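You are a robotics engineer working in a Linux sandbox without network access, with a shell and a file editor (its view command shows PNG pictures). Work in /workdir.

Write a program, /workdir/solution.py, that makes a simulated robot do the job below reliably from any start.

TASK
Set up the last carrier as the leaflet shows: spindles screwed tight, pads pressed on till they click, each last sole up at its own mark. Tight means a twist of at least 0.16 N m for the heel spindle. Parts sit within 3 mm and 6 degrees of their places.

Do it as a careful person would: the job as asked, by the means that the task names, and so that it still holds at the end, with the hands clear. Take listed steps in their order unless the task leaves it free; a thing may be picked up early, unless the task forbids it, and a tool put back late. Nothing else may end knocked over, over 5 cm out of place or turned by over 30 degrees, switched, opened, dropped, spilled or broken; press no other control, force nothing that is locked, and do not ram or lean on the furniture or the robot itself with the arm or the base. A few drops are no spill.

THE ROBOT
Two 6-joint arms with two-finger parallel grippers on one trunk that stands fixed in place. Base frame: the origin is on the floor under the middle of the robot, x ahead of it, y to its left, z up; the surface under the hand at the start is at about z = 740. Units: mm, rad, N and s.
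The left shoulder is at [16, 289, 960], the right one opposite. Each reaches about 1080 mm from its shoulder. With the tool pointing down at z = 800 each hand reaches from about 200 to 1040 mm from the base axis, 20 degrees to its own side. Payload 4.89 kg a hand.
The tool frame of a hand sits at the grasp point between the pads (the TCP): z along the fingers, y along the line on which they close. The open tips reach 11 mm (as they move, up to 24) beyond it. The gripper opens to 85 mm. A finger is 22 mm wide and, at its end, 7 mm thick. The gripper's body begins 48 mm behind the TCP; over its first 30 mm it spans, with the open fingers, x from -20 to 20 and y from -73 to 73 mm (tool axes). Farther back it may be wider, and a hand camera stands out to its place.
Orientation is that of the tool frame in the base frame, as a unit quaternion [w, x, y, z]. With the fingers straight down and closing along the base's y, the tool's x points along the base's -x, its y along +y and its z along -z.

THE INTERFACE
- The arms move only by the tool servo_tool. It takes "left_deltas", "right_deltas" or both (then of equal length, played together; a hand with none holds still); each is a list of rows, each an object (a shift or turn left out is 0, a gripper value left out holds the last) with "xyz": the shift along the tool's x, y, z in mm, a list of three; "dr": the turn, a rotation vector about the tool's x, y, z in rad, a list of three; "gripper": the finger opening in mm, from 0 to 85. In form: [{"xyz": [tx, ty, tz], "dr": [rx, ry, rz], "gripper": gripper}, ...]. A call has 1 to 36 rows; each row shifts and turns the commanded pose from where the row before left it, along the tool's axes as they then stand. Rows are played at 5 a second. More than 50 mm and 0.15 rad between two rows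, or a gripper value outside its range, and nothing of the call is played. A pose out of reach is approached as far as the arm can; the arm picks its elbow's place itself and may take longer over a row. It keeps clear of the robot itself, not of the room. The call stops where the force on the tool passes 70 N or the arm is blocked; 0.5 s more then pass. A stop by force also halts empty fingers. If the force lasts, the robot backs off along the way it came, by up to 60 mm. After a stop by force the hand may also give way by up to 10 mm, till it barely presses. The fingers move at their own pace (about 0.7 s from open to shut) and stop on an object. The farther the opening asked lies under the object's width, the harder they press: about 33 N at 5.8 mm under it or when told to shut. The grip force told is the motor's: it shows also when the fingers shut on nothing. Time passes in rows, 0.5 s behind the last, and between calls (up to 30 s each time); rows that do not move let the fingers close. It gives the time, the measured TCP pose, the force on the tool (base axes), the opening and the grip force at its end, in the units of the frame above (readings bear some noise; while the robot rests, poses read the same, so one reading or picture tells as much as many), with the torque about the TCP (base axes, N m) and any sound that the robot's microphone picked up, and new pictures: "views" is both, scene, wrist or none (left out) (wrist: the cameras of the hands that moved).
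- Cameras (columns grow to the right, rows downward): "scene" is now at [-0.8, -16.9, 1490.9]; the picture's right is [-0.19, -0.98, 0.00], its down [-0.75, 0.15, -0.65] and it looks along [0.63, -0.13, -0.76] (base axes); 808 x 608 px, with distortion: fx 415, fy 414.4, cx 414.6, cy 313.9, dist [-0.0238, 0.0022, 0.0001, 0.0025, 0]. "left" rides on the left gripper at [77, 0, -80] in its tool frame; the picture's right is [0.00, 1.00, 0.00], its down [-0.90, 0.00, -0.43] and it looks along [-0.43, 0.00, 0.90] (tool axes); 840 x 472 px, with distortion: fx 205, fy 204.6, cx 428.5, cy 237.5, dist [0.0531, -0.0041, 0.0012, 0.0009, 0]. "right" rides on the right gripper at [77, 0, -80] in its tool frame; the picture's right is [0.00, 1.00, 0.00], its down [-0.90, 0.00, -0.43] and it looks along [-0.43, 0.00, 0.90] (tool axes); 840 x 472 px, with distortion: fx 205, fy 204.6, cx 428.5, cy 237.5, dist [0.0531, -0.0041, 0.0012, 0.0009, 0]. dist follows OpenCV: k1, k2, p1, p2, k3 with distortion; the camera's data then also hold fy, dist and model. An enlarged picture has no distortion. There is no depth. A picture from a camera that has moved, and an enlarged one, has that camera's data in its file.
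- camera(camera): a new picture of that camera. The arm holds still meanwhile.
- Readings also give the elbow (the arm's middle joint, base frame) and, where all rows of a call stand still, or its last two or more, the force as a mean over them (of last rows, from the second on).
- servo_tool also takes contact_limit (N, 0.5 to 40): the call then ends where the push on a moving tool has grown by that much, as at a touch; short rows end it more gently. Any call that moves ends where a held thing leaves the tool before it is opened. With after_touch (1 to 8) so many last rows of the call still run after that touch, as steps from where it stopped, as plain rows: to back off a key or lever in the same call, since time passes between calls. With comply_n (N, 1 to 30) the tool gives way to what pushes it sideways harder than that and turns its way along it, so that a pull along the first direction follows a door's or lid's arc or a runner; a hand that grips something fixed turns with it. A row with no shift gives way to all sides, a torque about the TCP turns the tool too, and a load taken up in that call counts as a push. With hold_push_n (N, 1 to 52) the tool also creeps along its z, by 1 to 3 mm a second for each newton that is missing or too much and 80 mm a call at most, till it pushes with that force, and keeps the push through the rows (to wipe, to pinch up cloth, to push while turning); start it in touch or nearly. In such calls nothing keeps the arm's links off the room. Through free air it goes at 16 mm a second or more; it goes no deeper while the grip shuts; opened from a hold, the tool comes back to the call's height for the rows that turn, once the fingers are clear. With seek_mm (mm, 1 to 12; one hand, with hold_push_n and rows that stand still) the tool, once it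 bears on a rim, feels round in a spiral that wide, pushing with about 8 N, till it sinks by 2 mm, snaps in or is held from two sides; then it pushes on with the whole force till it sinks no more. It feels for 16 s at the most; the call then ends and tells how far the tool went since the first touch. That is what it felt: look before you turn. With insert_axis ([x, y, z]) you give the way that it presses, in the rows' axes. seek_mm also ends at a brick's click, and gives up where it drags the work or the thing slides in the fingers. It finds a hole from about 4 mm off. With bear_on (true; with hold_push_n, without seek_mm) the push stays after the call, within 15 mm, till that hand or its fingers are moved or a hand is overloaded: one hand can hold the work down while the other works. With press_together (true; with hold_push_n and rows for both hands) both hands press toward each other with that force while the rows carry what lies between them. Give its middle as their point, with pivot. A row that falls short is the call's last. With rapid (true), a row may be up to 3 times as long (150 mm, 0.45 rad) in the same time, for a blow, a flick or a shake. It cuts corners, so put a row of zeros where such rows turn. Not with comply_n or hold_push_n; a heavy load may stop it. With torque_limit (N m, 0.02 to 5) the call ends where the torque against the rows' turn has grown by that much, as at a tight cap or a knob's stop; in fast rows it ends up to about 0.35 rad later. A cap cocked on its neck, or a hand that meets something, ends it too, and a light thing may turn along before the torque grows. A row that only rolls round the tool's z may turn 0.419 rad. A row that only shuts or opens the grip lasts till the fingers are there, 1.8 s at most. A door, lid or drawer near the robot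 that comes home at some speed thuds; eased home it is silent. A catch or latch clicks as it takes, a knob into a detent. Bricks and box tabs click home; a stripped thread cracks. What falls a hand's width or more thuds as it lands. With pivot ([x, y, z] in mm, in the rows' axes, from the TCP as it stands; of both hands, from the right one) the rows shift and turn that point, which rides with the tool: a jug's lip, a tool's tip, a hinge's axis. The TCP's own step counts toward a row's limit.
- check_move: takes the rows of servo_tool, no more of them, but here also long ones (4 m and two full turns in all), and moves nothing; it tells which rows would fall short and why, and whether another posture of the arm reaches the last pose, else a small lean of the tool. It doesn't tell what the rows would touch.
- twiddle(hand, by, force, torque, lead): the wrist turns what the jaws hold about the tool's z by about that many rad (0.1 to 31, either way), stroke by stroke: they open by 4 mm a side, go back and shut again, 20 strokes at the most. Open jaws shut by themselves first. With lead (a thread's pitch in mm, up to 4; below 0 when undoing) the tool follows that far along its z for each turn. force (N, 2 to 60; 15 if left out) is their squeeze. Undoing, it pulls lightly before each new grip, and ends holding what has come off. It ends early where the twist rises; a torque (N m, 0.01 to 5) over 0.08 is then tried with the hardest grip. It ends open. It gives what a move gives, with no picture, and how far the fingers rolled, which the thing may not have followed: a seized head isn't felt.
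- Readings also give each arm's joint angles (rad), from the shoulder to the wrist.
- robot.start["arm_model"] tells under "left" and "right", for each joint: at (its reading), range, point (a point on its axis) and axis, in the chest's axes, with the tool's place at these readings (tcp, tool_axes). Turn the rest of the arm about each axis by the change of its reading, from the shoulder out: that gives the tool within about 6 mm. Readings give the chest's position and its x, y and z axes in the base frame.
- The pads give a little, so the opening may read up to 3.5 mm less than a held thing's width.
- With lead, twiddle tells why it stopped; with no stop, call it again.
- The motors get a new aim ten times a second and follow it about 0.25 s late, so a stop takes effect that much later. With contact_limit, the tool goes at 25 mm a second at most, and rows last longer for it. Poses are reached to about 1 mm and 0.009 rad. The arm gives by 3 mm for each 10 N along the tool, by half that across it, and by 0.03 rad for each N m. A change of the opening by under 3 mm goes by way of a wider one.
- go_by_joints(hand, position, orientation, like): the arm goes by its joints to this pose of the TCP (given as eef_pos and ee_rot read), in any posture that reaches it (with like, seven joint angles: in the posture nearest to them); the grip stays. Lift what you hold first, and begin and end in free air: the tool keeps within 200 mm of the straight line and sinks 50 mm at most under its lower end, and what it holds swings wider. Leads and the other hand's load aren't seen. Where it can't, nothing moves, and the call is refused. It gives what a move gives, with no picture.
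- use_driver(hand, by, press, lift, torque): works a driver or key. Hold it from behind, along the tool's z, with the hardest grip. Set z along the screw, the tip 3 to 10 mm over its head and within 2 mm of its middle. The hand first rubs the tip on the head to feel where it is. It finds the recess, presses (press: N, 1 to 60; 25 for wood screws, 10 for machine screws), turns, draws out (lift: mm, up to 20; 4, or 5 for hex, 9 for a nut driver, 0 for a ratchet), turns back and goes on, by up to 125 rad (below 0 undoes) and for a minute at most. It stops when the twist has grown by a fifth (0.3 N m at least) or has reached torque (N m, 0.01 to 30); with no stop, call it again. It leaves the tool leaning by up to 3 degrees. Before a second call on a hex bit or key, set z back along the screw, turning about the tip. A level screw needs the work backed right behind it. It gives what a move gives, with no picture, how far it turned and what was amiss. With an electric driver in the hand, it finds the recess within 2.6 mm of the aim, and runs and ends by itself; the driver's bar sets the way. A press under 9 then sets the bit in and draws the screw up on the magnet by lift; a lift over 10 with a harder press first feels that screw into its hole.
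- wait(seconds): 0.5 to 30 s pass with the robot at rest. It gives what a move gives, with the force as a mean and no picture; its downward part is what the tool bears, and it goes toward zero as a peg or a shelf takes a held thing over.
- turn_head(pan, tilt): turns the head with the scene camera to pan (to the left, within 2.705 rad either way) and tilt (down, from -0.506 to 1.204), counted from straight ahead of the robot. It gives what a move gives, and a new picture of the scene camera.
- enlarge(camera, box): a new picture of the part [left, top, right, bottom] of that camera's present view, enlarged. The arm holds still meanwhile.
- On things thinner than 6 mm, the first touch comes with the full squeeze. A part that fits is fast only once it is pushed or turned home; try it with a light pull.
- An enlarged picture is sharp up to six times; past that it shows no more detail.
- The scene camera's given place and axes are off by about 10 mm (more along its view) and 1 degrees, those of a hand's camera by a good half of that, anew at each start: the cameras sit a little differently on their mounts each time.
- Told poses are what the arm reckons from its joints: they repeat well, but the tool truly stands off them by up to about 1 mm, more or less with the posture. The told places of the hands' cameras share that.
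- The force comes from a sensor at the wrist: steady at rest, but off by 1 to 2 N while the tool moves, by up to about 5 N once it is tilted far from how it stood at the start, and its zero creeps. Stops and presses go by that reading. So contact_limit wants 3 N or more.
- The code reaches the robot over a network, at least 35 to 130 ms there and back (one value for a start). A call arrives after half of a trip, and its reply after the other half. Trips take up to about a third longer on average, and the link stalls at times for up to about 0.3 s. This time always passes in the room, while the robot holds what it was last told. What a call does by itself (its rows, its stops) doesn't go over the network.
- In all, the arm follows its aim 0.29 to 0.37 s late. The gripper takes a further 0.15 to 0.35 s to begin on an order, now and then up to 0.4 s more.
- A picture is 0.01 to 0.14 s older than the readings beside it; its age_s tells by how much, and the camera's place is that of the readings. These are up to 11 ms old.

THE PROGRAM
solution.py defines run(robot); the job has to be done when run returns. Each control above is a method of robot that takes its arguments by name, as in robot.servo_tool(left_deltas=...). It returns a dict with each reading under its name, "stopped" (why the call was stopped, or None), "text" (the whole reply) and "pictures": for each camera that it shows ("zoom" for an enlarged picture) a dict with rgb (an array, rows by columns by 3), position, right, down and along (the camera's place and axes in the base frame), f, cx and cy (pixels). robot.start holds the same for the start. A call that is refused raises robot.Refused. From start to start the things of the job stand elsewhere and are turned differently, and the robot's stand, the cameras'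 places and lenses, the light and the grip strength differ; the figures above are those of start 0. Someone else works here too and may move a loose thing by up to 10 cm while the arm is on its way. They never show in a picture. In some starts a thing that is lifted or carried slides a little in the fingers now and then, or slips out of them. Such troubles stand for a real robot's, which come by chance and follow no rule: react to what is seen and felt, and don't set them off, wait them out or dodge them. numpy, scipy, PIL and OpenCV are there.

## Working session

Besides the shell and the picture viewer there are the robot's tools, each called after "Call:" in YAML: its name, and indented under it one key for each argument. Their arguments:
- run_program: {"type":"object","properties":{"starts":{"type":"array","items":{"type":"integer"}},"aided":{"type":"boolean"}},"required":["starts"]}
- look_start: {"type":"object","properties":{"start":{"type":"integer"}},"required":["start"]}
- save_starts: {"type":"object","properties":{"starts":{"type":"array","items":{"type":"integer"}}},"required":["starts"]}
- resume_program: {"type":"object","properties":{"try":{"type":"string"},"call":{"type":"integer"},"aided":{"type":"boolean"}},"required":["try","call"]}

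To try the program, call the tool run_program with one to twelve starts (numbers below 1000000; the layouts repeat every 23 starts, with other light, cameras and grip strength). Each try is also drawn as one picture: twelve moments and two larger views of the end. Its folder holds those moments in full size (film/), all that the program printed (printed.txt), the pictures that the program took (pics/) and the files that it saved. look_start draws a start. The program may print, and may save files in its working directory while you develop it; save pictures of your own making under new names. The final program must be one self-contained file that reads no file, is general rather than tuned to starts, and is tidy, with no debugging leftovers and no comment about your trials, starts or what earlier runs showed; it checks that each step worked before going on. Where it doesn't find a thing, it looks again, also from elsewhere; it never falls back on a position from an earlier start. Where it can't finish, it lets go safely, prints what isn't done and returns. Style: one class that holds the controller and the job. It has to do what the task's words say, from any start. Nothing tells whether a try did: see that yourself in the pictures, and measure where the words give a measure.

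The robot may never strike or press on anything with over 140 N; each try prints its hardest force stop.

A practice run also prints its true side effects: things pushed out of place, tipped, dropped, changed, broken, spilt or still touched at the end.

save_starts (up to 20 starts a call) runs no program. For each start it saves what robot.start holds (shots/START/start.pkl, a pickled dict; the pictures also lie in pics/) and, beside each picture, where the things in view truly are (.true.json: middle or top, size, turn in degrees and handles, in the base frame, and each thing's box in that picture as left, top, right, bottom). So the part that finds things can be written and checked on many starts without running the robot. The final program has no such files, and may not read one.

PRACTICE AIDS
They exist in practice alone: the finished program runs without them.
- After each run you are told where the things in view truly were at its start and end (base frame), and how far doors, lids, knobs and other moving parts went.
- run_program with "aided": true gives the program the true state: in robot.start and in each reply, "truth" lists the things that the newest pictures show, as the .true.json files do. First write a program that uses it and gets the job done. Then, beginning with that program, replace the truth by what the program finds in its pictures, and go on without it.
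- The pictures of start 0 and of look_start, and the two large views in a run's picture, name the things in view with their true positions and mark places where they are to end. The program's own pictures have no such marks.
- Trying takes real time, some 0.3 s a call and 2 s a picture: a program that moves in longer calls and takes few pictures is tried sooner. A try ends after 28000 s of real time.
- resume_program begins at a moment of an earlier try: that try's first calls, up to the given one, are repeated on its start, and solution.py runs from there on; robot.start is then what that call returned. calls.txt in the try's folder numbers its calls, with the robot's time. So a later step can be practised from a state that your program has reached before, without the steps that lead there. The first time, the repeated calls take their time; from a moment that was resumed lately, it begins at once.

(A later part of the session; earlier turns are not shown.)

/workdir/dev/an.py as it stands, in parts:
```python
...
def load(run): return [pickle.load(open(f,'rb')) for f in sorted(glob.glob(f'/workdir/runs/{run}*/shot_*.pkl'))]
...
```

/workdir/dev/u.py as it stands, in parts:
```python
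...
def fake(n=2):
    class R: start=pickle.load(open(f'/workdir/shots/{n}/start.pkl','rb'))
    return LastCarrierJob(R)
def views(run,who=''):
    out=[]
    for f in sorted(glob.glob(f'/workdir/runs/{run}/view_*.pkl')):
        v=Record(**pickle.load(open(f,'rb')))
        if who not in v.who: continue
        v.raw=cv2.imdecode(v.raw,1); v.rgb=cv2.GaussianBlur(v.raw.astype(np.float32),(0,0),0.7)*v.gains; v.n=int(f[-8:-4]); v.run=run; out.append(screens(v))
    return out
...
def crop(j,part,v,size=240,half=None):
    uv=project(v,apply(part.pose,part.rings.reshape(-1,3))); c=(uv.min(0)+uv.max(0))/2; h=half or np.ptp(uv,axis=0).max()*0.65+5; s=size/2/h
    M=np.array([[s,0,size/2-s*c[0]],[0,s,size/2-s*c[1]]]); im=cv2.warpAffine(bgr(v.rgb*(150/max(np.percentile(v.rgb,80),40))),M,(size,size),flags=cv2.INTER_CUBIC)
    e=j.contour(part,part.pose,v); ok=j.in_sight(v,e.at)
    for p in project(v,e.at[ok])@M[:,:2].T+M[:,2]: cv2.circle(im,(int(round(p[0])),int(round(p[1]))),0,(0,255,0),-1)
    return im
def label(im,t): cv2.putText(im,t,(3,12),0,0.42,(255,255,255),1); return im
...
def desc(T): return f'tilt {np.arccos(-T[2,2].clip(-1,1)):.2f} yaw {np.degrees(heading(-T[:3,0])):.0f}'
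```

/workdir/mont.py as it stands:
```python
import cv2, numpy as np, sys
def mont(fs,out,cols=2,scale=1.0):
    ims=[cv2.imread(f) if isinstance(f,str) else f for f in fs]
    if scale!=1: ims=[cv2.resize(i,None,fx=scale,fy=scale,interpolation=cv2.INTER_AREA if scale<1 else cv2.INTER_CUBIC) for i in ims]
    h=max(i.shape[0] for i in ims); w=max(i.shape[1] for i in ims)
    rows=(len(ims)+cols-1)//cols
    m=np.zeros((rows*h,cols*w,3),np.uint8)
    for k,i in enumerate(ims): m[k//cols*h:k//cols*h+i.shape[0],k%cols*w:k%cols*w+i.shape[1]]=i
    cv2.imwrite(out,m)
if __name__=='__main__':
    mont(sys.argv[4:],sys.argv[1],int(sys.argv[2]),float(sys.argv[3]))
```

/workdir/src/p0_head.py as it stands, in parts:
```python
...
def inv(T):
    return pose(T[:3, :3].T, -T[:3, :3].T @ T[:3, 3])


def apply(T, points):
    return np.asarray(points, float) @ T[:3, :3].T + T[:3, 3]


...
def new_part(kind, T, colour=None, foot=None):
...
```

```bash
cd /workdir; sed -E 's/joints allow a turn[^]]*\]//g' runs/013_start0/log.txt | grep -v "fit check_hold" | awk 'NR>1' | sed -n '/SAVED s(52/,$p' | cut -c1-250 | head -150
```

```text
  436.1 SAVED s(52,) at call 186
  450.4 187 park/travel/move l 26  [-270.79 -791.03  356.8 ] F [-0.2 -0.3 -0.6] Mz -0.01 w 36.7 0.0 left 
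  454.6 188 pick/travel/move r 17  [ 259.95 -181.94  119.86] F [ 0.  -0.2  0.9] Mz 0.0 w 36.4 0.0 right 
  454.6 189 look right fetch/pick
  454.6   fit settle post 0.78 [ 259.56 -183.05    8.  ] moved [ 0.45 -0.66 -0.  ] [-0.  0.  0.]
  456.5 190 fetch/pick/move r 5  [ 260.37 -182.37   86.86] F [ 0.6 -0.2  0.5] Mz -0.01 w 36.4 0.2 right 
  458.9 191 fetch/pick/feel r 8 {'contact_limit': 7} [ 259.73 -182.72   56.96] F [1.1 0.3 1.1] Mz 0.0 w 36.4 0.0 right 
  460.2 192 fetch/pick/move r 3  [ 260.36 -183.51   56.96] F [0.4 0.8 0.7] Mz 0.01 w 36.4 0.1 right 
  462.0 193 pick/take/fingers r 2  [ 260.22 -183.36   57.16] F [0.2 1.1 1. ] Mz -0.01 w 20.2 32.2 right 
  464.1 194 take/rise/move r 7  [ 259.95 -182.51   92.76] F [ 1.2  0.4 -1.3] Mz -0.03 w 20.2 33.4 right 
  468.4 195 line_up/travel/move r 17  [-168.22   83.71   93.06] F [ 0.8 -0.4 -0.3] Mz 0.03 w 20.2 32.8 right 
  468.4 196 look right set_post/line_up
  468.4   fit line_up hole 1.00 [-155.7    78.33    0.  ] moved [ 0.3  -0.17  0.  ] [0. 0. 0.]
  470.4 197 set_post/line_up/move r 3  [-152.82   76.94   79.76] F [ 0.4 -0.3 -1. ] Mz 0.01 w 20.2 33.2 right 
  472.1 198 set_post/line_up/move r 5  [-153.82   76.38   67.36] F [ 1.1 -0.1 -0.2] Mz 0.02 w 20.2 32.2 right 
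  473.5 199 set_post/insert/move r 3  [-152.69   76.37   66.16] F [ 0.5 -0.2 -0.2] Mz 0.01 w 20.2 32.7 right 
  475.5 200 set_post/insert/feel r 9 {'contact_limit': 9} [-152.76   76.44   62.16] F [ 0.1 -0.4  1.2] Mz 0.03 w 20.2 32.2 right  stopped in row 7 (right hand): the force on the tool changed by as much as was asked; the 
  476.8 201 set_post/insert/move r 3  [-153.04   76.58   64.86] F [ 0.6  0.1 -1.1] Mz 0.02 w 20.2 32.9 right 
  478.2 202 set_post/insert/move r 3  [-152.27   75.8    66.36] F [ 0.7  0.  -1.4] Mz 0.01 w 20.2 33.0 right 
  480.1 203 set_post/insert/feel r 9 {'contact_limit': 9} [-151.58   75.08   62.26] F [0.9 0.6 1.5] Mz 0.01 w 20.2 32.4 right  stopped in row 7 (right hand): the force on the tool changed by as much as was asked; the 
  481.4 204 set_post/insert/move r 3  [-151.72   75.22   64.66] F [ 1.2 -0.  -1.1] Mz 0.02 w 20.2 32.3 right 
  482.8 205 set_post/insert/move r 3  [-154.52   77.24   66.36] F [ 1.7 -0.2 -0.5] Mz 0.01 w 20.2 32.8 right 
  485.4 206 set_post/insert/feel r 9 {'contact_limit': 9} [-154.3    77.31   49.36] F [-1.3 -1.4  0.3] Mz -0.01 w 20.2 33.0 right 
  487.1 207 set_post/let_go/fingers r 2  [-154.3    77.31   49.36] F [ 0.2 -0.5  0.7] Mz 0.0 w 36.0 0.1 right 
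  488.9 208 confirm/rise/move r 5  [-153.75   76.59  114.86] F [ 0.7 -0.5  0.7] Mz -0.01 w 36.0 0.0 right 
  488.9 209 look right set_post/confirm
  488.9   fit confirm post 0.76 [-154.93   78.43   -0.  ] moved [ 0.77  0.1  -0.  ] [ 0.  0. -0.]
  488.9 SAVED p(-156,) at call 209
  498.5 210 pick/travel/move r 16  [ 319.13 -182.77  119.96] F [ 0.8 -0.5  0.2] Mz 0.0 w 36.0 0.1 right 
  498.5 211 look right fetch/pick
  498.5   fit settle post 0.84 [ 319.97 -183.76    8.  ] moved [ 0.98 -1.4  -0.  ] [0. 0. 0.]
  500.4 212 fetch/pick/move r 5  [ 319.54 -183.91   86.76] F [ 0.6 -0.2  0.8] Mz 0.01 w 36.0 0.2 right 
  502.9 213 fetch/pick/feel r 8 {'contact_limit': 7} [ 319.75 -184.13   57.46] F [ 0.7 -0.6  0.6] Mz 0.01 w 36.0 0.1 right 
  504.2 214 fetch/pick/move r 3  [ 319.75 -184.27   56.66] F [0.7 0.1 1.1] Mz 0.01 w 36.0 0.1 right 
  505.8 215 pick/take/fingers r 2  [ 319.68 -184.34   56.76] F [ 0.3 -0.1  1.4] Mz 0.02 w 19.4 33.5 right 
  508.0 216 take/rise/move r 7  [ 319.54 -183.77   92.86] F [ 0.9 -0.7 -0.9] Mz 0.0 w 19.4 32.4 right 
  511.3 217 line_up/travel/move r 12  [35.16 89.24 93.86] F [ 0.6 -0.2 -1. ] Mz 0.02 w 19.4 32.7 right 
  511.3 218 look right set_post/line_up
  511.3   fit line_up hole 1.00 [52.1  78.36  0.  ] moved [ 0.1  -0.14  0.  ] [0. 0. 0.]
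  513.4 219 set_post/line_up/move r 4  [55.29 76.32 81.06] F [ 0.7 -0.2 -0.4] Mz 0.01 w 19.4 32.8 right 
  515.1 220 set_post/line_up/move r 5  [54.59 77.18 68.16] F [ 0.7 -0.6 -0.4] Mz 0.03 w 19.4 32.8 right 
  516.5 221 set_post/insert/move r 3  [54.36 75.84 67.86] F [ 0.1 -0.1 -0.1] Mz 0.02 w 19.4 32.7 right 
  518.3 222 set_post/insert/feel r 9 {'contact_limit': 9} [54.37 76.68 63.76] F [0.4 0.5 1.4] Mz 0.02 w 19.4 33.0 right  stopped in row 6 (right hand): the force on the tool changed by as much as was asked; the 
  519.7 223 set_post/insert/move r 3  [54.8  76.68 66.26] F [ 1.3 -0.5 -1.7] Mz 0.0 w 19.4 32.3 right 
  521.0 224 set_post/insert/move r 3  [55.35 75.82 67.96] F [ 1.1 -0.4 -0.8] Mz 0.0 w 19.4 32.8 right 
  523.0 225 set_post/insert/feel r 9 {'contact_limit': 9} [55.71 76.17 63.76] F [ 0.1 -0.1  1.2] Mz 0.02 w 19.4 32.5 right  stopped in row 7 (right hand): the force on the tool changed by as much as was asked; the 
  524.3 226 set_post/insert/move r 3  [55.92 76.1  66.66] F [ 0.7 -0.4 -1.4] Mz 0.01 w 19.4 33.0 right 
  525.7 227 set_post/insert/move r 3  [53.74 77.19 66.96] F [ 0.8  0.4 -0.4] Mz 0.0 w 19.4 33.1 right 
  527.6 228 set_post/insert/feel r 9 {'contact_limit': 9} [53.18 77.34 63.56] F [-0.1  0.   1.2] Mz 0.0 w 19.4 32.8 right  stopped in row 7 (right hand): the force on the tool changed by as much as was asked; the 
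  528.9 229 set_post/insert/move r 3  [53.52 76.55 66.16] F [ 0.5 -0.1 -0.9] Mz -0.02 w 19.4 32.4 right 
  530.3 230 set_post/insert/move r 3  [55.45 77.73 67.66] F [ 1.2 -0.5 -0.3] Mz -0.01 w 19.4 32.7 right 
  532.1 231 set_post/insert/feel r 9 {'contact_limit': 9} [55.59 77.87 63.66] F [-0.8 -0.3  0.8] Mz 0.01 w 19.4 32.9 right  stopped in row 6 (right hand): the force on the tool changed by as much as was asked; the 
  533.5 232 set_post/insert/move r 3  [55.59 77.87 66.16] F [ 0.1 -0.4 -1.1] Mz 0.0 w 19.4 33.4 right 
  534.9 233 set_post/insert/move r 3  [54.5  75.98 67.66] F [ 0.2 -0.4 -1.1] Mz -0.01 w 19.4 33.1 right 
  536.7 234 set_post/insert/feel r 9 {'contact_limit': 9} [52.73 75.79 63.56] F [ 0.2 -0.1  1.6] Mz 0.01 w 19.4 33.2 right  stopped in row 6 (right hand): the force on the tool changed by as much as was asked; the 
  538.1 235 set_post/insert/move r 3  [53.79 75.42 66.36] F [ 0.6 -0.4 -1.2] Mz 0.01 w 19.4 33.0 right 
  539.4 236 set_post/insert/move r 3  [56.97 75.31 67.16] F [ 1.  -1.2 -0.5] Mz 0.02 w 19.4 32.9 right 
  541.4 237 set_post/insert/feel r 9 {'contact_limit': 9} [56.97 75.45 63.86] F [0.4 0.4 1.7] Mz 0.0 w 19.4 33.2 right  stopped in row 7 (right hand): the force on the tool changed by as much as was asked; the 
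  542.7 238 set_post/insert/move r 3  [56.76 75.52 66.36] F [ 0.8 -0.9 -0.3] Mz -0.01 w 19.4 32.4 right 
  544.3 239 set_post/insert/move r 4  [52.9  77.62 67.56] F [ 1.2 -1.  -0.6] Mz -0.01 w 19.4 32.7 right 
  546.1 240 set_post/insert/feel r 9 {'contact_limit': 9} [52.55 77.7  63.36] F [ 0.3 -0.1  2. ] Mz 0.02 w 19.4 32.4 right  stopped in row 6 (right hand): the force on the tool changed by as much as was asked; the 
  547.5 241 set_post/insert/move r 3  [52.4  77.7  65.96] F [ 0.6 -0.3 -1. ] Mz 0.0 w 19.4 32.8 right 
  549.0 242 set_post/insert/move r 4  [57.41 76.86 67.96] F [ 0.4  0.6 -1.6] Mz 0.0 w 19.4 32.7 right 
  550.8 243 set_post/insert/feel r 9 {'contact_limit': 9} [57.13 77.   63.46] F [ 0.7 -0.   1.1] Mz 0.01 w 19.4 32.5 right  stopped in row 6 (right hand): the force on the tool changed by as much as was asked; the 
  552.2 244 set_post/insert/move r 3  [57.2  76.93 66.26] F [ 0.8  0.4 -0.9] Mz -0.01 w 19.4 32.8 right 
  553.7 245 set_post/insert/move r 4  [52.88 76.21 67.66] F [ 0.6  0.1 -0.7] Mz 0.0 w 19.4 32.5 right 
  555.7 246 set_post/insert/feel r 9 {'contact_limit': 9} [52.04 76.93 63.36] F [0.  0.8 1.9] Mz 0.03 w 19.4 33.2 right  stopped in row 7 (right hand): the force on the tool changed by as much as was asked; the 
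  557.0 247 set_post/insert/move r 3  [53.09 76.28 65.96] F [ 0.7  0.1 -1.1] Mz 0.0 w 19.4 32.4 right 
  558.4 248 set_post/insert/move r 3  [54.78 75.12 67.36] F [ 0.8  0.1 -1.5] Mz 0.01 w 19.4 33.2 right 
  560.2 249 set_post/insert/feel r 9 {'contact_limit': 9} [54.56 74.63 63.66] F [ 0.5 -0.1  2.1] Mz 0.02 w 19.4 32.4 right  stopped in row 6 (right hand): the force on the tool changed by as much as was asked; the 
  561.6 250 set_post/insert/move r 3  [54.41 74.49 66.26] F [ 0.7 -0.1 -0.8] Mz -0.01 w 19.4 33.2 right 
  563.1 251 set_post/insert/move r 4  [55.03 78.59 68.06] F [ 1.4 -0.6 -0.9] Mz -0.01 w 19.4 32.5 right 
  565.0 252 set_post/insert/feel r 9 {'contact_limit': 9} [53.69 78.39 63.46] F [-0.1 -0.4  1.4] Mz 0.01 w 19.4 32.5 right  stopped in row 7 (right hand): the force on the tool changed by as much as was asked; the 
  566.4 253 set_post/insert/move r 3  [54.6  78.17 65.96] F [ 0.9 -0.5 -0.5] Mz 0.0 w 19.4 32.3 right 
  568.0 254 set_post/insert/move r 4  [58.1  74.87 68.06] F [-0.1  0.1 -1.1] Mz 0.0 w 19.4 32.5 right 
  569.7 255 set_post/insert/feel r 9 {'contact_limit': 9} [58.45 74.79 63.56] F [-0.1 -0.4  1.9] Mz 0.0 w 19.4 32.3 right  stopped in row 6 (right hand): the force on the tool changed by as much as was asked; the 
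  571.1 256 set_post/insert/move r 3  [58.52 74.72 66.06] F [ 0.7 -0.5 -1. ] Mz -0.01 w 19.4 33.0 right 
  572.9 257 set_post/insert/move r 5  [50.79 78.36 67.56] F [ 1.4 -0.8 -0.2] Mz -0.01 w 19.4 33.1 right 
  574.9 258 set_post/insert/feel r 9 {'contact_limit': 9} [50.44 78.71 62.86] F [1.3 0.3 2.3] Mz 0.01 w 19.4 33.3 right  stopped in row 7 (right hand): the force on the tool changed by as much as was asked; the 
  576.2 259 set_post/insert/move r 3  [50.99 77.86 65.36] F [ 0.5  0.2 -1.1] Mz -0.01 w 19.4 32.8 right 
  577.8 260 set_post/insert/move r 4  [55.68 79.78 67.66] F [-0.2 -0.3 -0.9] Mz 0.0 w 19.4 33.7 right 
  579.6 261 set_post/insert/feel r 9 {'contact_limit': 9} [55.89 79.   63.46] F [0.1 0.9 1.1] Mz 0.0 w 19.4 32.6 right  stopped in row 6 (right hand): the force on the tool changed by as much as was asked; the 
  581.0 262 set_post/insert/move r 3  [55.95 78.79 66.26] F [-0.   0.  -0.8] Mz 0.0 w 19.4 32.8 right 
  582.5 263 set_post/insert/move r 4  [53.   74.79 67.56] F [ 0.8 -0.2 -0.4] Mz 0.0 w 19.4 32.3 right 
  584.4 264 set_post/insert/feel r 9 {'contact_limit': 9} [53.   74.79 63.46] F [-0.9 -0.3  2.5] Mz 0.01 w 19.4 32.7 right  stopped in row 6 (right hand): the force on the tool changed by as much as was asked; the 
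  585.8 265 set_post/insert/move r 3  [53.07 74.58 65.96] F [ 0.7 -0.3 -0.7] Mz -0.01 w 19.4 32.9 right 
  585.8 FAILED the post does not go in
  587.3 266 run/rise/move l 4  [-270.86 -790.96  396.5 ] F [-0.2  0.3 -0.1] Mz -0.01 w 36.7 0.0 left 
  588.9 267 run/let_go/fingers r 2  [53.07 74.58 65.96] F [ 1.  -0.5  0.7] Mz 0.0 w 36.0 0.0 right 
  590.4 268 run/rise/move r 4  [ 53.35  74.43 106.36] F [ 0.9 -0.8  0.3] Mz -0.03 w 36.0 0.1 right 
  598.9 269 park/travel/move l 3  [-268.83 -792.47  359.1 ] F [-1.6  0.4 -1.1] Mz 0.01 w 36.7 0.0 left 
  602.1 270 pick/travel/move r 12  [-121.55 -202.87  120.96] F [0.6 0.1 1.2] Mz 0.0 w 43.9 0.0 right 
  602.1 271 look right fetch/pick
  602.1   fit settle pad 0.96 [-120.11 -204.4   -12.  ] moved [ 3.03 -1.1  -0.  ] [-0.  0.  0.]
  604.1 272 fetch/pick/move r 6  [-118.37 -203.54   45.16] F [0.3 0.3 0.7] Mz 0.0 w 43.9 0.1 right 
  606.5 273 fetch/pick/feel r 8 {'contact_limit': 7} [-118.03 -203.9    15.36] F [ 0.9 -0.5  1.2] Mz 0.0 w 43.9 0.0 right 
  607.9 274 fetch/pick/move r 3  [-117.97 -205.1    15.26] F [1.  0.  1.3] Mz 0.01 w 43.9 0.1 right 
  609.4 275 pick/take/fingers r 2  [-117.9  -205.03   15.36] F [ 1.  -0.1  1.3] Mz 0.0 w 29.9 32.9 right 
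  611.4 276 take/rise/move r 6  [-118.04 -204.89   40.66] F [0.8 0.2 0.4] Mz -0.03 w 29.9 32.9 right 
  614.5 277 line_up/travel/move r 11  [-159.01   79.99  134.46] F [0.4 0.  1.2] Mz 0.0 w 29.9 32.7 right 
  614.5 278 look right set_pad/line_up
  614.5   fit line_up post 0.80 [-154.44   78.09   -0.  ] moved [ 0.49 -0.34 -0.  ] [ 0. -0.  0.]
  616.4 279 set_pad/line_up/move r 3  [-150.44   75.21  120.66] F [ 0.1 -0.3  0.4] Mz 0.01 w 29.9 33.2 right 
  618.1 280 set_pad/line_up/move r 5  [-148.75   74.62  108.06] F [ 0.2 -0.1  0.9] Mz 0.0 w 29.9 32.4 right 
  619.5 281 set_pad/insert/move r 3  [-150.45   74.5   106.76] F [ 1.1 -0.6  1.1] Mz 0.0 w 29.9 32.5 right 
  621.6 282 set_pad/insert/feel r 7 {'contact_limit': 14} [-150.15   75.63   97.96] F [ 1.8 -1.   9.2] Mz 0.01 w 29.9 32.5 right 
  623.6 283 set_pad/let_go/fingers r 2  [-150.08   75.56   98.06] F [ 0.7 -0.8  1.5] Mz -0.02 w 43.9 0.0 right 
  625.0 284 press_pad/rise/move r 3  [-149.23   75.97  115.26] F [ 0.7 -0.5  0.4] Mz -0.02 w 43.9 0.1 right 
  626.3 285 set_pad/press_pad/move r 3  [-161.32   81.64  120.86] F [ 1.2 -0.5  1. ] Mz 0.0 w 6.1 0.0 right 
  627.7 286 set_pad/press_pad/move r 3  [-161.25   81.57  113.36] F [ 1.  -0.5  1.2] Mz 0.01 w 6.1 0.0 right 
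  631.2 287 set_pad/press_pad/feel r 14 {'contact_limit': 40} [-160.48   81.06   93.36] F [ 0.3 -1.8 13.1] Mz 0.01 w 7.6 4.5 right 
  633.5 288 set_pad/press_pad/feel r 4 {'contact_limit': 40} [-161.11   81.57   88.56] F [ 2.2 -2.8 18.5] Mz 0.0 w 7.9 23.5 right 
  634.6 289 set_pad/press_pad/feel r 2 {'contact_limit': 40} [-160.97   81.57   88.56] F [ 2.8 -4.  21.1] Mz -0.01 w 7.9 24.0 right 
  634.6 FAILED the pad did not click
  637.1 290 run/rise/move l 4  [-268.33 -792.12  398.5 ] F [ 0.   0.2 -0.1] Mz -0.01 w 36.7 0.0 left 
  638.7 291 run/rise/move r 4  [-161.38   82.84  117.16] F [ 0.5 -0.5 -0.7] Mz -0.03 w 7.9 23.2 right 
  638.7 FAILED its post is missing
  641.2 292 run/rise/move l 4  [-268.47 -792.12  439.4 ] F [-1.   0.8  0.1] Mz -0.01 w 36.7 0.0 left 
  642.8 293 run/rise/move r 4  [-161.31   82.49  156.86] F [ 1.3 -1.4 -0.6] Mz -0.03 w 7.9 23.4 right 
  644.6 294 park/travel/move l 4  [-268.82 -792.19  358.1 ] F [-1.   0.3 -0.8] Mz 0.02 w 36.7 0.0 left 
  647.4 295 pick/travel/move r 10  [  -0.58 -183.13  120.96] F [ 0.9 -0.3  0.6] Mz 0.0 w 22.0 0.0 right 
  647.4 296 look right fetch/pick
  647.4   fit settle tag 0.92 [   0.65 -182.75    2.  ] moved [-0.18 -0.05 -0.  ] [ 0. -0. -0.]
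  649.2 297 fetch/pick/move r 5  [   0.62 -183.08   65.46] F [0.2 0.3 0.8] Mz 0.0 w 22.0 0.1 right 
  651.6 298 fetch/pick/feel r 8 {'contact_limit': 7} [   0.48 -183.07   36.76] F [ 0.4 -0.   1.3] Mz 0.01 w 22.0 0.0 right 
  653.0 299 fetch/pick/move r 3  [   0.84 -182.58   35.66] F [ 0.6 -0.6  1.4] Mz 0.0 w 22.0 0.1 right 
  654.7 300 pick/take/fingers r 2  [   0.77 -182.65   35.76] F [ 0.7 -1.   1.6] Mz -0.02 w 4.0 29.1 right 
  656.9 301 take/rise/move r 7  [   1.4  -182.87   72.36] F [ 0.9 -0.2 -0.1] Mz -0.02 w 4.0 29.2 right 
  658.7 302 line_up/travel/move r 5  [-20.73 -99.71  96.46] F [0.7 0.  0.2] Mz 0.0 w 4.0 29.1 right 
  658.7 303 look right set_tag/line_up
  658.7   fit line_up slot 0.42 [  1.06 -99.29   0.  ] moved [1.06 0.71 0.  ] [0. 0. 0.]
  660.6 304 set_tag/line_up/move r 4  [  -6.52 -100.53   74.36] F [ 0.9 -0.5  1. ] Mz 0.02 w 4.0 29.4 right 
  662.4 305 set_tag/line_up/move r 5  [ -5.67 -99.97  62.86] F [ 1.1 -0.5  3.8] Mz 0.03 w 4.0 29.0 right 
  663.7 306 set_tag/insert/move r 3  [  -6.38 -100.11   62.66] F [ 2.7 -1.1  7.8] Mz 0.02 w 4.0 28.4 right 
  665.0 307 set_tag/insert/feel r 10 {'contact_limit': 6} [  -6.73 -100.03   62.66] F [ 0.6 -0.3  2.8] Mz 0.01 w 4.0 29.3 right  stopped in row 3 (right hand): the force on the tool changed by as much as was asked; the 
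  666.4 308 set_tag/insert/move r 3  [ -6.87 -99.89  65.86] F [ 0.6 -0.6  0.6] Mz 0.0 w 4.0 29.5 right 
  667.9 309 set_tag/insert/move r 4  [  -5.11 -100.41   62.96] F [-0.8 -0.5  3.6] Mz -0.01 w 4.0 28.4 right 
  669.1 310 set_tag/insert/feel r 10 {'contact_limit': 6} [  -5.03 -100.19   62.96] F [-0.1  0.1  1.6] Mz 0.0 w 4.0 29.2 right  stopped in row 3 (right hand): the force on the tool changed by as much as was asked; the 
  670.5 311 set_tag/insert/move r 3  [  -5.03 -100.19   65.66] F [ 0.3  0.1 -0.1] Mz -0.01 w 4.0 29.3 right 
  672.0 312 set_tag/insert/move r 4  [  -7.01 -100.17   62.86] F [ 1.8 -1.2  4.6] Mz 0.02 w 4.0 29.1 right 
  673.3 313 set_tag/insert/feel r 10 {'contact_limit': 6} [ -7.37 -99.95  62.86] F [ 1.2 -0.4  1.7] Mz 0.0 w 4.0 29.1 right  stopped in row 4 (right hand): the force on the tool changed by as much as was asked; the 
  674.7 314 set_tag/insert/move r 3  [  -7.3  -100.45   65.46] F [ 1.2 -0.1  0.5] Mz 0.0 w 4.0 29.1 right 
  676.3 315 set_tag/insert/move r 4  [ -6.15 -98.77  62.56] F [ 0.9 -1.6  3.9] Mz 0.03 w 4.0 28.6 right 
  677.6 316 set_tag/insert/feel r 10 {'contact_limit': 6} [ -6.43 -98.76  62.66] F [ 1.1 -0.4  0.9] Mz 0.01 w 4.0 28.6 right  stopped in row 4 (right hand): the force on the tool changed by as much as was asked; the 
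  679.0 317 set_tag/insert/move r 3  [ -6.57 -98.76  65.96] F [ 0.7  0.  -0.3] Mz -0.02 w 4.0 28.4 right 
  680.5 318 set_tag/insert/move r 4  [  -5.95 -100.25   62.76] F [0.4 0.9 4.5] Mz -0.02 w 4.0 29.0 right 
  681.7 319 set_tag/insert/feel r 10 {'contact_limit': 6} [  -6.17 -100.32   62.86] F [-0.1 -0.1  1.7] Mz 0.0 w 4.0 29.5 right  stopped in row 3 (right hand): the force on the tool changed by as much as was asked; the 
  683.1 320 set_tag/insert/move r 3  [  -5.9  -101.31   65.66] F [ 0.1 -0.7 -0.3] Mz -0.01 w 4.0 28.5 right 
  684.6 321 set_tag/insert/move r 4  [  -4.19 -100.21   62.76] F [ 0.4 -1.8  5. ] Mz 0.03 w 4.0 29.3 right 
  686.0 322 set_tag/insert/feel r 10 {'contact_limit': 6} [  -4.04 -100.07   62.76] F [ 1.1 -0.3  1.8] Mz 0.0 w 4.0 28.8 right  stopped in row 4 (right hand): the force on the tool changed by as much as was asked; the 
```

```bash
cd /workdir; cat > dev/b1.py <<'E'
from u import *
for run in ('013_start0','013_start3','013_start7'):
    fits=pickle.load(open(f'runs/{run}/fits.pkl','rb'))
    for v in views(run):
        if 'pick' not in v.who and 'line_up' not in v.who and 'confirm' not in v.who: continue
        T=inv(v.frame)@v.hands[v.camera][0]
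        kind=[f[2] for f in fits if f[0]==v.n][0]
        c=[(np.linalg.norm(apply(inv(v.frame),t['centre'])-T[:3,3]),t) for t in v.truth if kind in t['name']]
        if not c: print(run,v.n,v.who,'none'); continue
        t=min(c,key=lambda x:x[0])[1]; p=apply(inv(v.frame),t['centre'])
        print(run[4:],v.n,v.who,v.camera,t['name'],'tcp',T[:3,3],desc(T),'true',p,'in tool',apply(inv(T),p),t['size'], 'fz',round(v.frame[2,3],1))
E
cd dev && python3 b1.py 2>&1 | sed 's/^//' ; cd ..; 
```

```text
Traceback (most recent call last):
  File "/workdir/dev/b1.py", line 3, in <module>
    fits=pickle.load(open(f'runs/{run}/fits.pkl','rb'))
                     ~~~~^^^^^^^^^^^^^^^^^^^^^^^^^^^^^
FileNotFoundError: [Errno 2] No such file or directory: 'runs/013_start0/fits.pkl'
```

```bash
cd /workdir; python3 dev/b1.py
```

```text
start0 47 fetch/pick left heel spindle tcp [-260.96 -182.15  120.3 ] tilt 0.00 yaw 180 true [-320.49 -180.57   38.6 ] in tool [-59.37  -1.46  81.81] [28.0, 28.0, 82.0] fz 761.4
start0 54 set_spindle/line_up left heel spindle tcp [-160.4   -71.43   75.1 ] tilt 0.00 yaw -105 true [-320.49 -180.57   38.6 ] in tool [-147.18 -126.04   36.4 ] [28.0, 28.0, 82.0] fz 761.4
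start0 119 set_spindle/confirm left heel spindle tcp [-155.16  -53.18   95.3 ] tilt 0.00 yaw -107 true [-320.49 -180.57   38.6 ] in tool [-170.24 -120.75   56.7 ] [28.0, 28.0, 82.0] fz 761.4
start0 121 fetch/pick left heel spindle tcp [-440.51 -181.87  120.5 ] tilt 0.00 yaw 180 true [-440.7  -180.52   38.6 ] in tool [-0.35 -1.41 81.9 ] [28.0, 28.0, 82.0] fz 761.4
start0 128 set_spindle/line_up left heel spindle tcp [ 46.95 -70.28  75.  ] tilt 0.00 yaw -105 true [ 47.16 -70.49  75.6 ] in tool [-0.15  0.26 -0.6 ] [28.0, 28.0, 82.0] fz 761.4
start0 186 set_spindle/confirm left heel spindle tcp [ 52.11 -53.09  96.3 ] tilt 0.00 yaw -116 true [ 52.34 -51.46  30.6 ] in tool [ 1.42 -0.25 65.7 ] [28.0, 28.0, 82.0] fz 761.4
start0 189 fetch/pick right toe post tcp [ 259.95 -181.94  119.86] tilt 0.12 yaw -135 true [ 258.58 -183.84   38.36] in tool [ 7.72  0.55 81.17] [20.0, 20.0, 82.0] fz 760.6
start0 196 set_post/line_up right toe post tcp [-168.22   83.71   93.06] tilt 0.11 yaw 151 true [-168.65   84.     74.36] in tool [ 1.64 -0.   18.63] [20.0, 20.0, 82.0] fz 760.6
start0 209 set_post/confirm right toe post tcp [-153.75   76.59  114.86] tilt 0.12 yaw 151 true [-155.29   77.46   30.36] in tool [ 8.55 -0.56 84.08] [20.0, 20.0, 82.0] fz 760.6
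start0 211 fetch/pick right toe post tcp [ 319.13 -182.77  119.96] tilt 0.00 yaw 150 true [ 318.69 -183.9    38.36] in tool [ 0.14  1.52 81.59] [20.0, 20.0, 82.0] fz 760.6
start0 218 set_post/line_up right toe post tcp [35.16 89.24 93.86] tilt 0.01 yaw 150 true [34.38 89.17 73.36] in tool [-0.72  0.35 20.5 ] [20.0, 20.0, 82.0] fz 760.6
start0 271 fetch/pick right toe pad tcp [-121.55 -202.87  120.96] tilt 0.12 yaw 180 true [-122.13 -204.41   -3.64] in tool [ 14.55   0.85 123.76] [30.0, 30.0, 16.0] fz 760.6
start0 278 set_pad/line_up right toe pad tcp [-159.01   79.99  134.46] tilt 0.12 yaw 150 true [-162.31   81.8   115.36] in tool [-1.41  0.22 19.42] [30.0, 30.0, 16.0] fz 760.6
start0 296 fetch/pick right lot tag tcp [  -0.58 -183.13  120.96] tilt 0.01 yaw 180 true [  -1.65 -183.33   13.36] in tool [ -1.63   0.43 107.59] [40.0, 4.0, 46.0] fz 760.6
start0 303 set_tag/line_up right lot tag tcp [-20.73 -99.71  96.46] tilt 0.00 yaw 180 true [-23.2  -99.61  74.36] in tool [-2.57 -0.09 22.09] [40.0, 4.0, 46.0] fz 760.6
start3 47 fetch/pick left heel spindle tcp [-260.43 -181.56  123.28] tilt 0.00 yaw -180 true [-320.54 -182.54   36.88] in tool [-60.08   1.35  86.41] [28.0, 28.0, 82.0] fz 763.1
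start3 54 set_spindle/line_up left heel spindle tcp [-156.05  -71.68   75.88] tilt 0.00 yaw -90 true [-320.54 -182.54   36.88] in tool [-110.51 -164.68   39.16] [28.0, 28.0, 82.0] fz 763.1
start3 106 set_spindle/confirm left heel spindle tcp [-155.84  -52.24   96.48] tilt 0.00 yaw -94 true [-320.54 -182.54   36.88] in tool [-142.84 -153.9    59.74] [28.0, 28.0, 82.0] fz 763.1
start3 108 fetch/pick left heel spindle tcp [-319.62 -182.33  119.78] tilt 0.00 yaw 180 true [-320.54 -182.54   36.88] in tool [-0.98  0.37 82.9 ] [28.0, 28.0, 82.0] fz 763.1
start3 115 set_spindle/line_up left heel spindle tcp [ 46.32 -70.86  75.68] tilt 0.01 yaw -105 true [ 46.46 -71.56  74.88] in tool [-0.65  0.32  0.8 ] [28.0, 28.0, 82.0] fz 763.1
start3 187 set_spindle/confirm left heel spindle tcp [ 52.62 -53.25  95.48] tilt 0.00 yaw -108 true [ 51.41 -52.47  28.88] in tool [ 0.54 -1.34 66.6 ] [28.0, 28.0, 82.0] fz 763.1
start3 189 fetch/pick left toe post tcp [ 441.16 -181.77  121.18] tilt 0.54 yaw -150 true [ 438.89 -182.62   35.88] in tool [42.11  0.12 74.22] [20.0, 20.0, 82.0] fz 763.1
start3 201 fetch/pick right toe post tcp [ 259.39 -182.5   120.9 ] tilt 0.00 yaw -180 true [ 259.39 -184.47   38.2 ] in tool [-0.07  2.13 82.7 ] [20.0, 20.0, 82.0] fz 760.8
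start3 208 set_post/line_up right toe post tcp [33.71 84.63 95.9 ] tilt 0.00 yaw 165 true [32.01 84.49 77.2 ] in tool [-1.58  0.62 18.7 ] [20.0, 20.0, 82.0] fz 760.8
start3 215 set_post/confirm right toe post tcp [ 51.03  77.33 113.9 ] tilt 0.01 yaw 166 true [51.81 77.4  30.2 ] in tool [ 0.05 -0.28 83.7 ] [20.0, 20.0, 82.0] fz 760.8
start3 220 fetch/pick right toe pad tcp [ -53.39 -201.86  121.1 ] tilt 0.00 yaw 180 true [ -56.  -203.9   -3.8] in tool [ -2.98   1.63 124.9 ] [30.0, 30.0, 16.0] fz 760.8
start3 227 set_pad/line_up right toe pad tcp [ 32.65  83.29 132.2 ] tilt 0.00 yaw 165 true [ 30.6   83.08 114.2 ] in tool [-1.91  0.67 18.  ] [30.0, 30.0, 16.0] fz 760.8
start7 53 fetch/pick left heel spindle tcp [-440.16 -184.04  120.68] tilt 0.00 yaw -45 true [-439.86 -181.54   38.08] in tool [ 1.31  1.71 82.61] [28.0, 28.0, 82.0] fz 761.9
start7 60 set_spindle/line_up left heel spindle tcp [-150.27  -72.41   73.68] tilt 0.01 yaw -75 true [-150.57  -72.3    73.08] in tool [ 0.18 -0.26  0.6 ] [28.0, 28.0, 82.0] fz 761.9
start7 123 set_spindle/confirm left heel spindle tcp [-155.81  -53.09   96.48] tilt 0.00 yaw -78 true [-155.51  -53.29   30.08] in tool [ 0.02  0.15 66.4 ] [28.0, 28.0, 82.0] fz 761.9
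start7 125 fetch/pick left heel spindle tcp [-320.26 -181.45  120.48] tilt 0.00 yaw -45 true [-319.86 -181.86   38.08] in tool [-0.84  0.24 82.4 ] [28.0, 28.0, 82.0] fz 761.9
start7 132 set_spindle/line_up left heel spindle tcp [ 51.93 -73.14  74.68] tilt 0.00 yaw -90 true [ 52.43 -73.84  75.08] in tool [-0.7  0.5 -0.4] [28.0, 28.0, 82.0] fz 761.9
start7 186 set_spindle/confirm left heel spindle tcp [ 52.49 -53.24  94.88] tilt 0.00 yaw -97 true [ 52.48 -53.84  30.08] in tool [-0.47 -0.07 64.8 ] [28.0, 28.0, 82.0] fz 761.9
start7 188 fetch/pick left toe post tcp [ 440.84 -182.98  118.88] tilt 0.01 yaw -165 true [ 440.14 -183.87   37.08] in tool [-0.45  0.74 81.8 ] [20.0, 20.0, 82.0] fz 761.9
start7 195 set_post/line_up left toe post tcp [-156.52   58.41   94.88] tilt 0.00 yaw -90 true [-156.22   57.71   74.08] in tool [-0.74  0.34 20.8 ] [20.0, 20.0, 82.0] fz 761.9
start7 202 set_post/confirm left toe post tcp [-154.87   77.41  111.28] tilt 0.03 yaw -90 true [-154.16   78.71   29.08] in tool [-1.01  0.37 82.21] [20.0, 20.0, 82.0] fz 761.9
start7 204 fetch/pick left toe post tcp [ 377.84 -184.71  118.58] tilt 0.00 yaw -165 true [ 380.14 -183.72   37.08] in tool [ 2.48 -0.37 81.5 ] [20.0, 20.0, 82.0] fz 761.9
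start7 211 set_post/line_up left toe post tcp [41.99 60.78 94.58] tilt 0.00 yaw -120 true [41.79 60.18 74.08] in tool [-0.61  0.17 20.5 ] [20.0, 20.0, 82.0] fz 761.9
start7 218 set_post/confirm left toe post tcp [ 53.73  77.35 113.68] tilt 0.03 yaw -120 true [52.84 78.16 29.08] in tool [-2.01 -1.1  84.58] [20.0, 20.0, 82.0] fz 761.9
start7 220 fetch/pick left toe pad tcp [-160.39 -194.88  119.88] tilt 0.12 yaw -45 true [-158.89 -196.28   -4.92] in tool [ 12.81   0.04 124.16] [30.0, 30.0, 16.0] fz 761.9
start7 227 set_pad/line_up left toe pad tcp [-152.89   68.2   132.68] tilt 0.12 yaw -90 true [-153.2    64.7   112.08] in tool [-1.05 -0.26 20.87] [30.0, 30.0, 16.0] fz 761.9
start7 243 fetch/pick left toe pad tcp [-155.46   78.81  149.38] tilt 0.00 yaw -90 true [-175.02  134.76    2.08] in tool [ 55.82 -20.51 147.22] [30.0, 30.0, 16.0] fz 761.9
start7 270 fetch/pick right lot tag tcp [   3.61 -185.07  121.66] tilt 0.26 yaw -180 true [   1.01 -181.67   12.36] in tool [ 25.1   -3.01 106.42] [40.0, 4.0, 46.0] fz 761.6
```

```bash
cd /workdir; cat > dev/b2.py <<'E'
from u import *
ims=[]
for run,n,kind in (('013_start0',218,'post'),('013_start0',278,'pad'),('013_start0',303,'tag'),('013_start7',211,'post'),('013_start7',227,'pad'),('013_start3',227,'pad')):
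    j=fake(); v=[v for v in views(run,'line_up') if v.n==n][0]
    T=inv(v.frame)@v.hands[v.camera][0]
    fits=[f for f in pickle.load(open(f'runs/{run}/fits.pkl','rb')) if f[0]==n and f[2]==kind and f[1]=='check_hold']
    print(run,n,kind,len(fits),'cam in tool',(inv(T)@v.pose)[:3,3])
    for f in [fits[0],max(fits,key=lambda f:f[6])]:
        p=new_part(kind,f[5]); H=inv(T)@p.pose
        print('   q %.2f'%f[6],'mid',apply(H,p.middle),'axis',H[:3,2]); ims.append(label(crop(j,p,v,320),f'{run[4:]} {n} {f[6]:.2f}'))
cv2.imwrite('pics/b2.png',np.vstack([np.hstack(ims[i:i+4]) for i in range(0,12,4)]))
E
python3 dev/b2.py
```

```text
013_start0 218 post 28 cam in tool [ 72.64   0.27 -79.43]
   q 0.64 mid [ 0.17 -0.18 13.22] axis [ 0.01  0.   -1.  ]
   q 0.79 mid [-2.7  -0.24 18.12] axis [-0.03  0.   -1.  ]
013_start0 278 pad 28 cam in tool [ 72.75   0.3  -79.27]
   q 0.45 mid [ 0.46 -0.05 17.72] axis [-0.12  0.   -0.99]
   q 0.93 mid [-2.47 -0.22 23.89] axis [-0.13  0.   -0.99]
013_start0 303 tag 28 cam in tool [ 73.14   0.25 -79.15]
   q 0.58 mid [-0.28 -0.08 16.66] axis [ 0. -0. -1.]
   q 0.71 mid [ 5.33 -0.1  13.5 ] axis [ 0.07 -0.   -1.  ]
013_start7 211 post 28 cam in tool [ 74.29  -4.06 -82.37]
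   q 0.53 mid [-0.45  0.01 12.58] axis [-0.01  0.   -1.  ]
   q 0.87 mid [-0.61  0.01 15.43] axis [ 0.02 -0.   -1.  ]
013_start7 227 pad 28 cam in tool [ 74.31  -4.22 -82.79]
   q 0.20 mid [ 0.02 -0.03 18.23] axis [-0.12  0.   -0.99]
   q 0.95 mid [-1.73 -0.09 23.98] axis [-0.11  0.   -0.99]
013_start3 227 pad 28 cam in tool [ 82.     1.09 -78.28]
   q 0.55 mid [ 0.44  0.01 16.49] axis [ 0. -0. -1.]
   q 0.90 mid [-3.5  -0.12 22.02] axis [ 0.02  0.   -1.  ]
```

View /workdir/pics/b2.png

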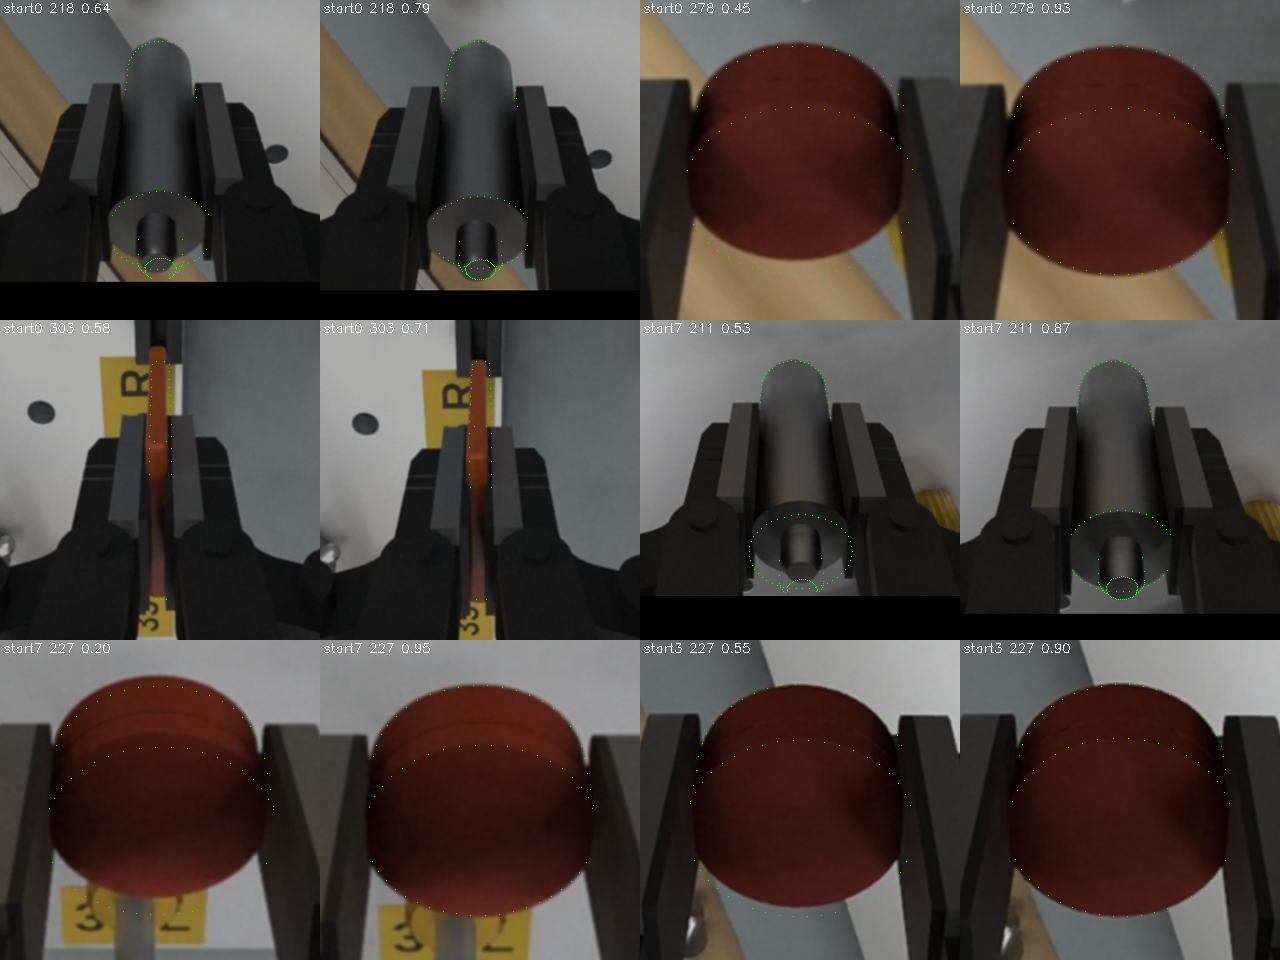

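```bash
cd /workdir; grep -l seek_mm dev/*.py; ls runs
```

```text
dev/e3.py
002_start1
003_start1
004_start2
005_start2
006_start2
007_start2
008_start2
009_start2
009_start3
009_start6
009_start8
010_start2
010_start3
010_start6
010_start8
011_start0
011_start3
011_start7
011_start9
012_start0
012_start33
012_start7
012_start9
013_start0
013_start3
013_start7
```

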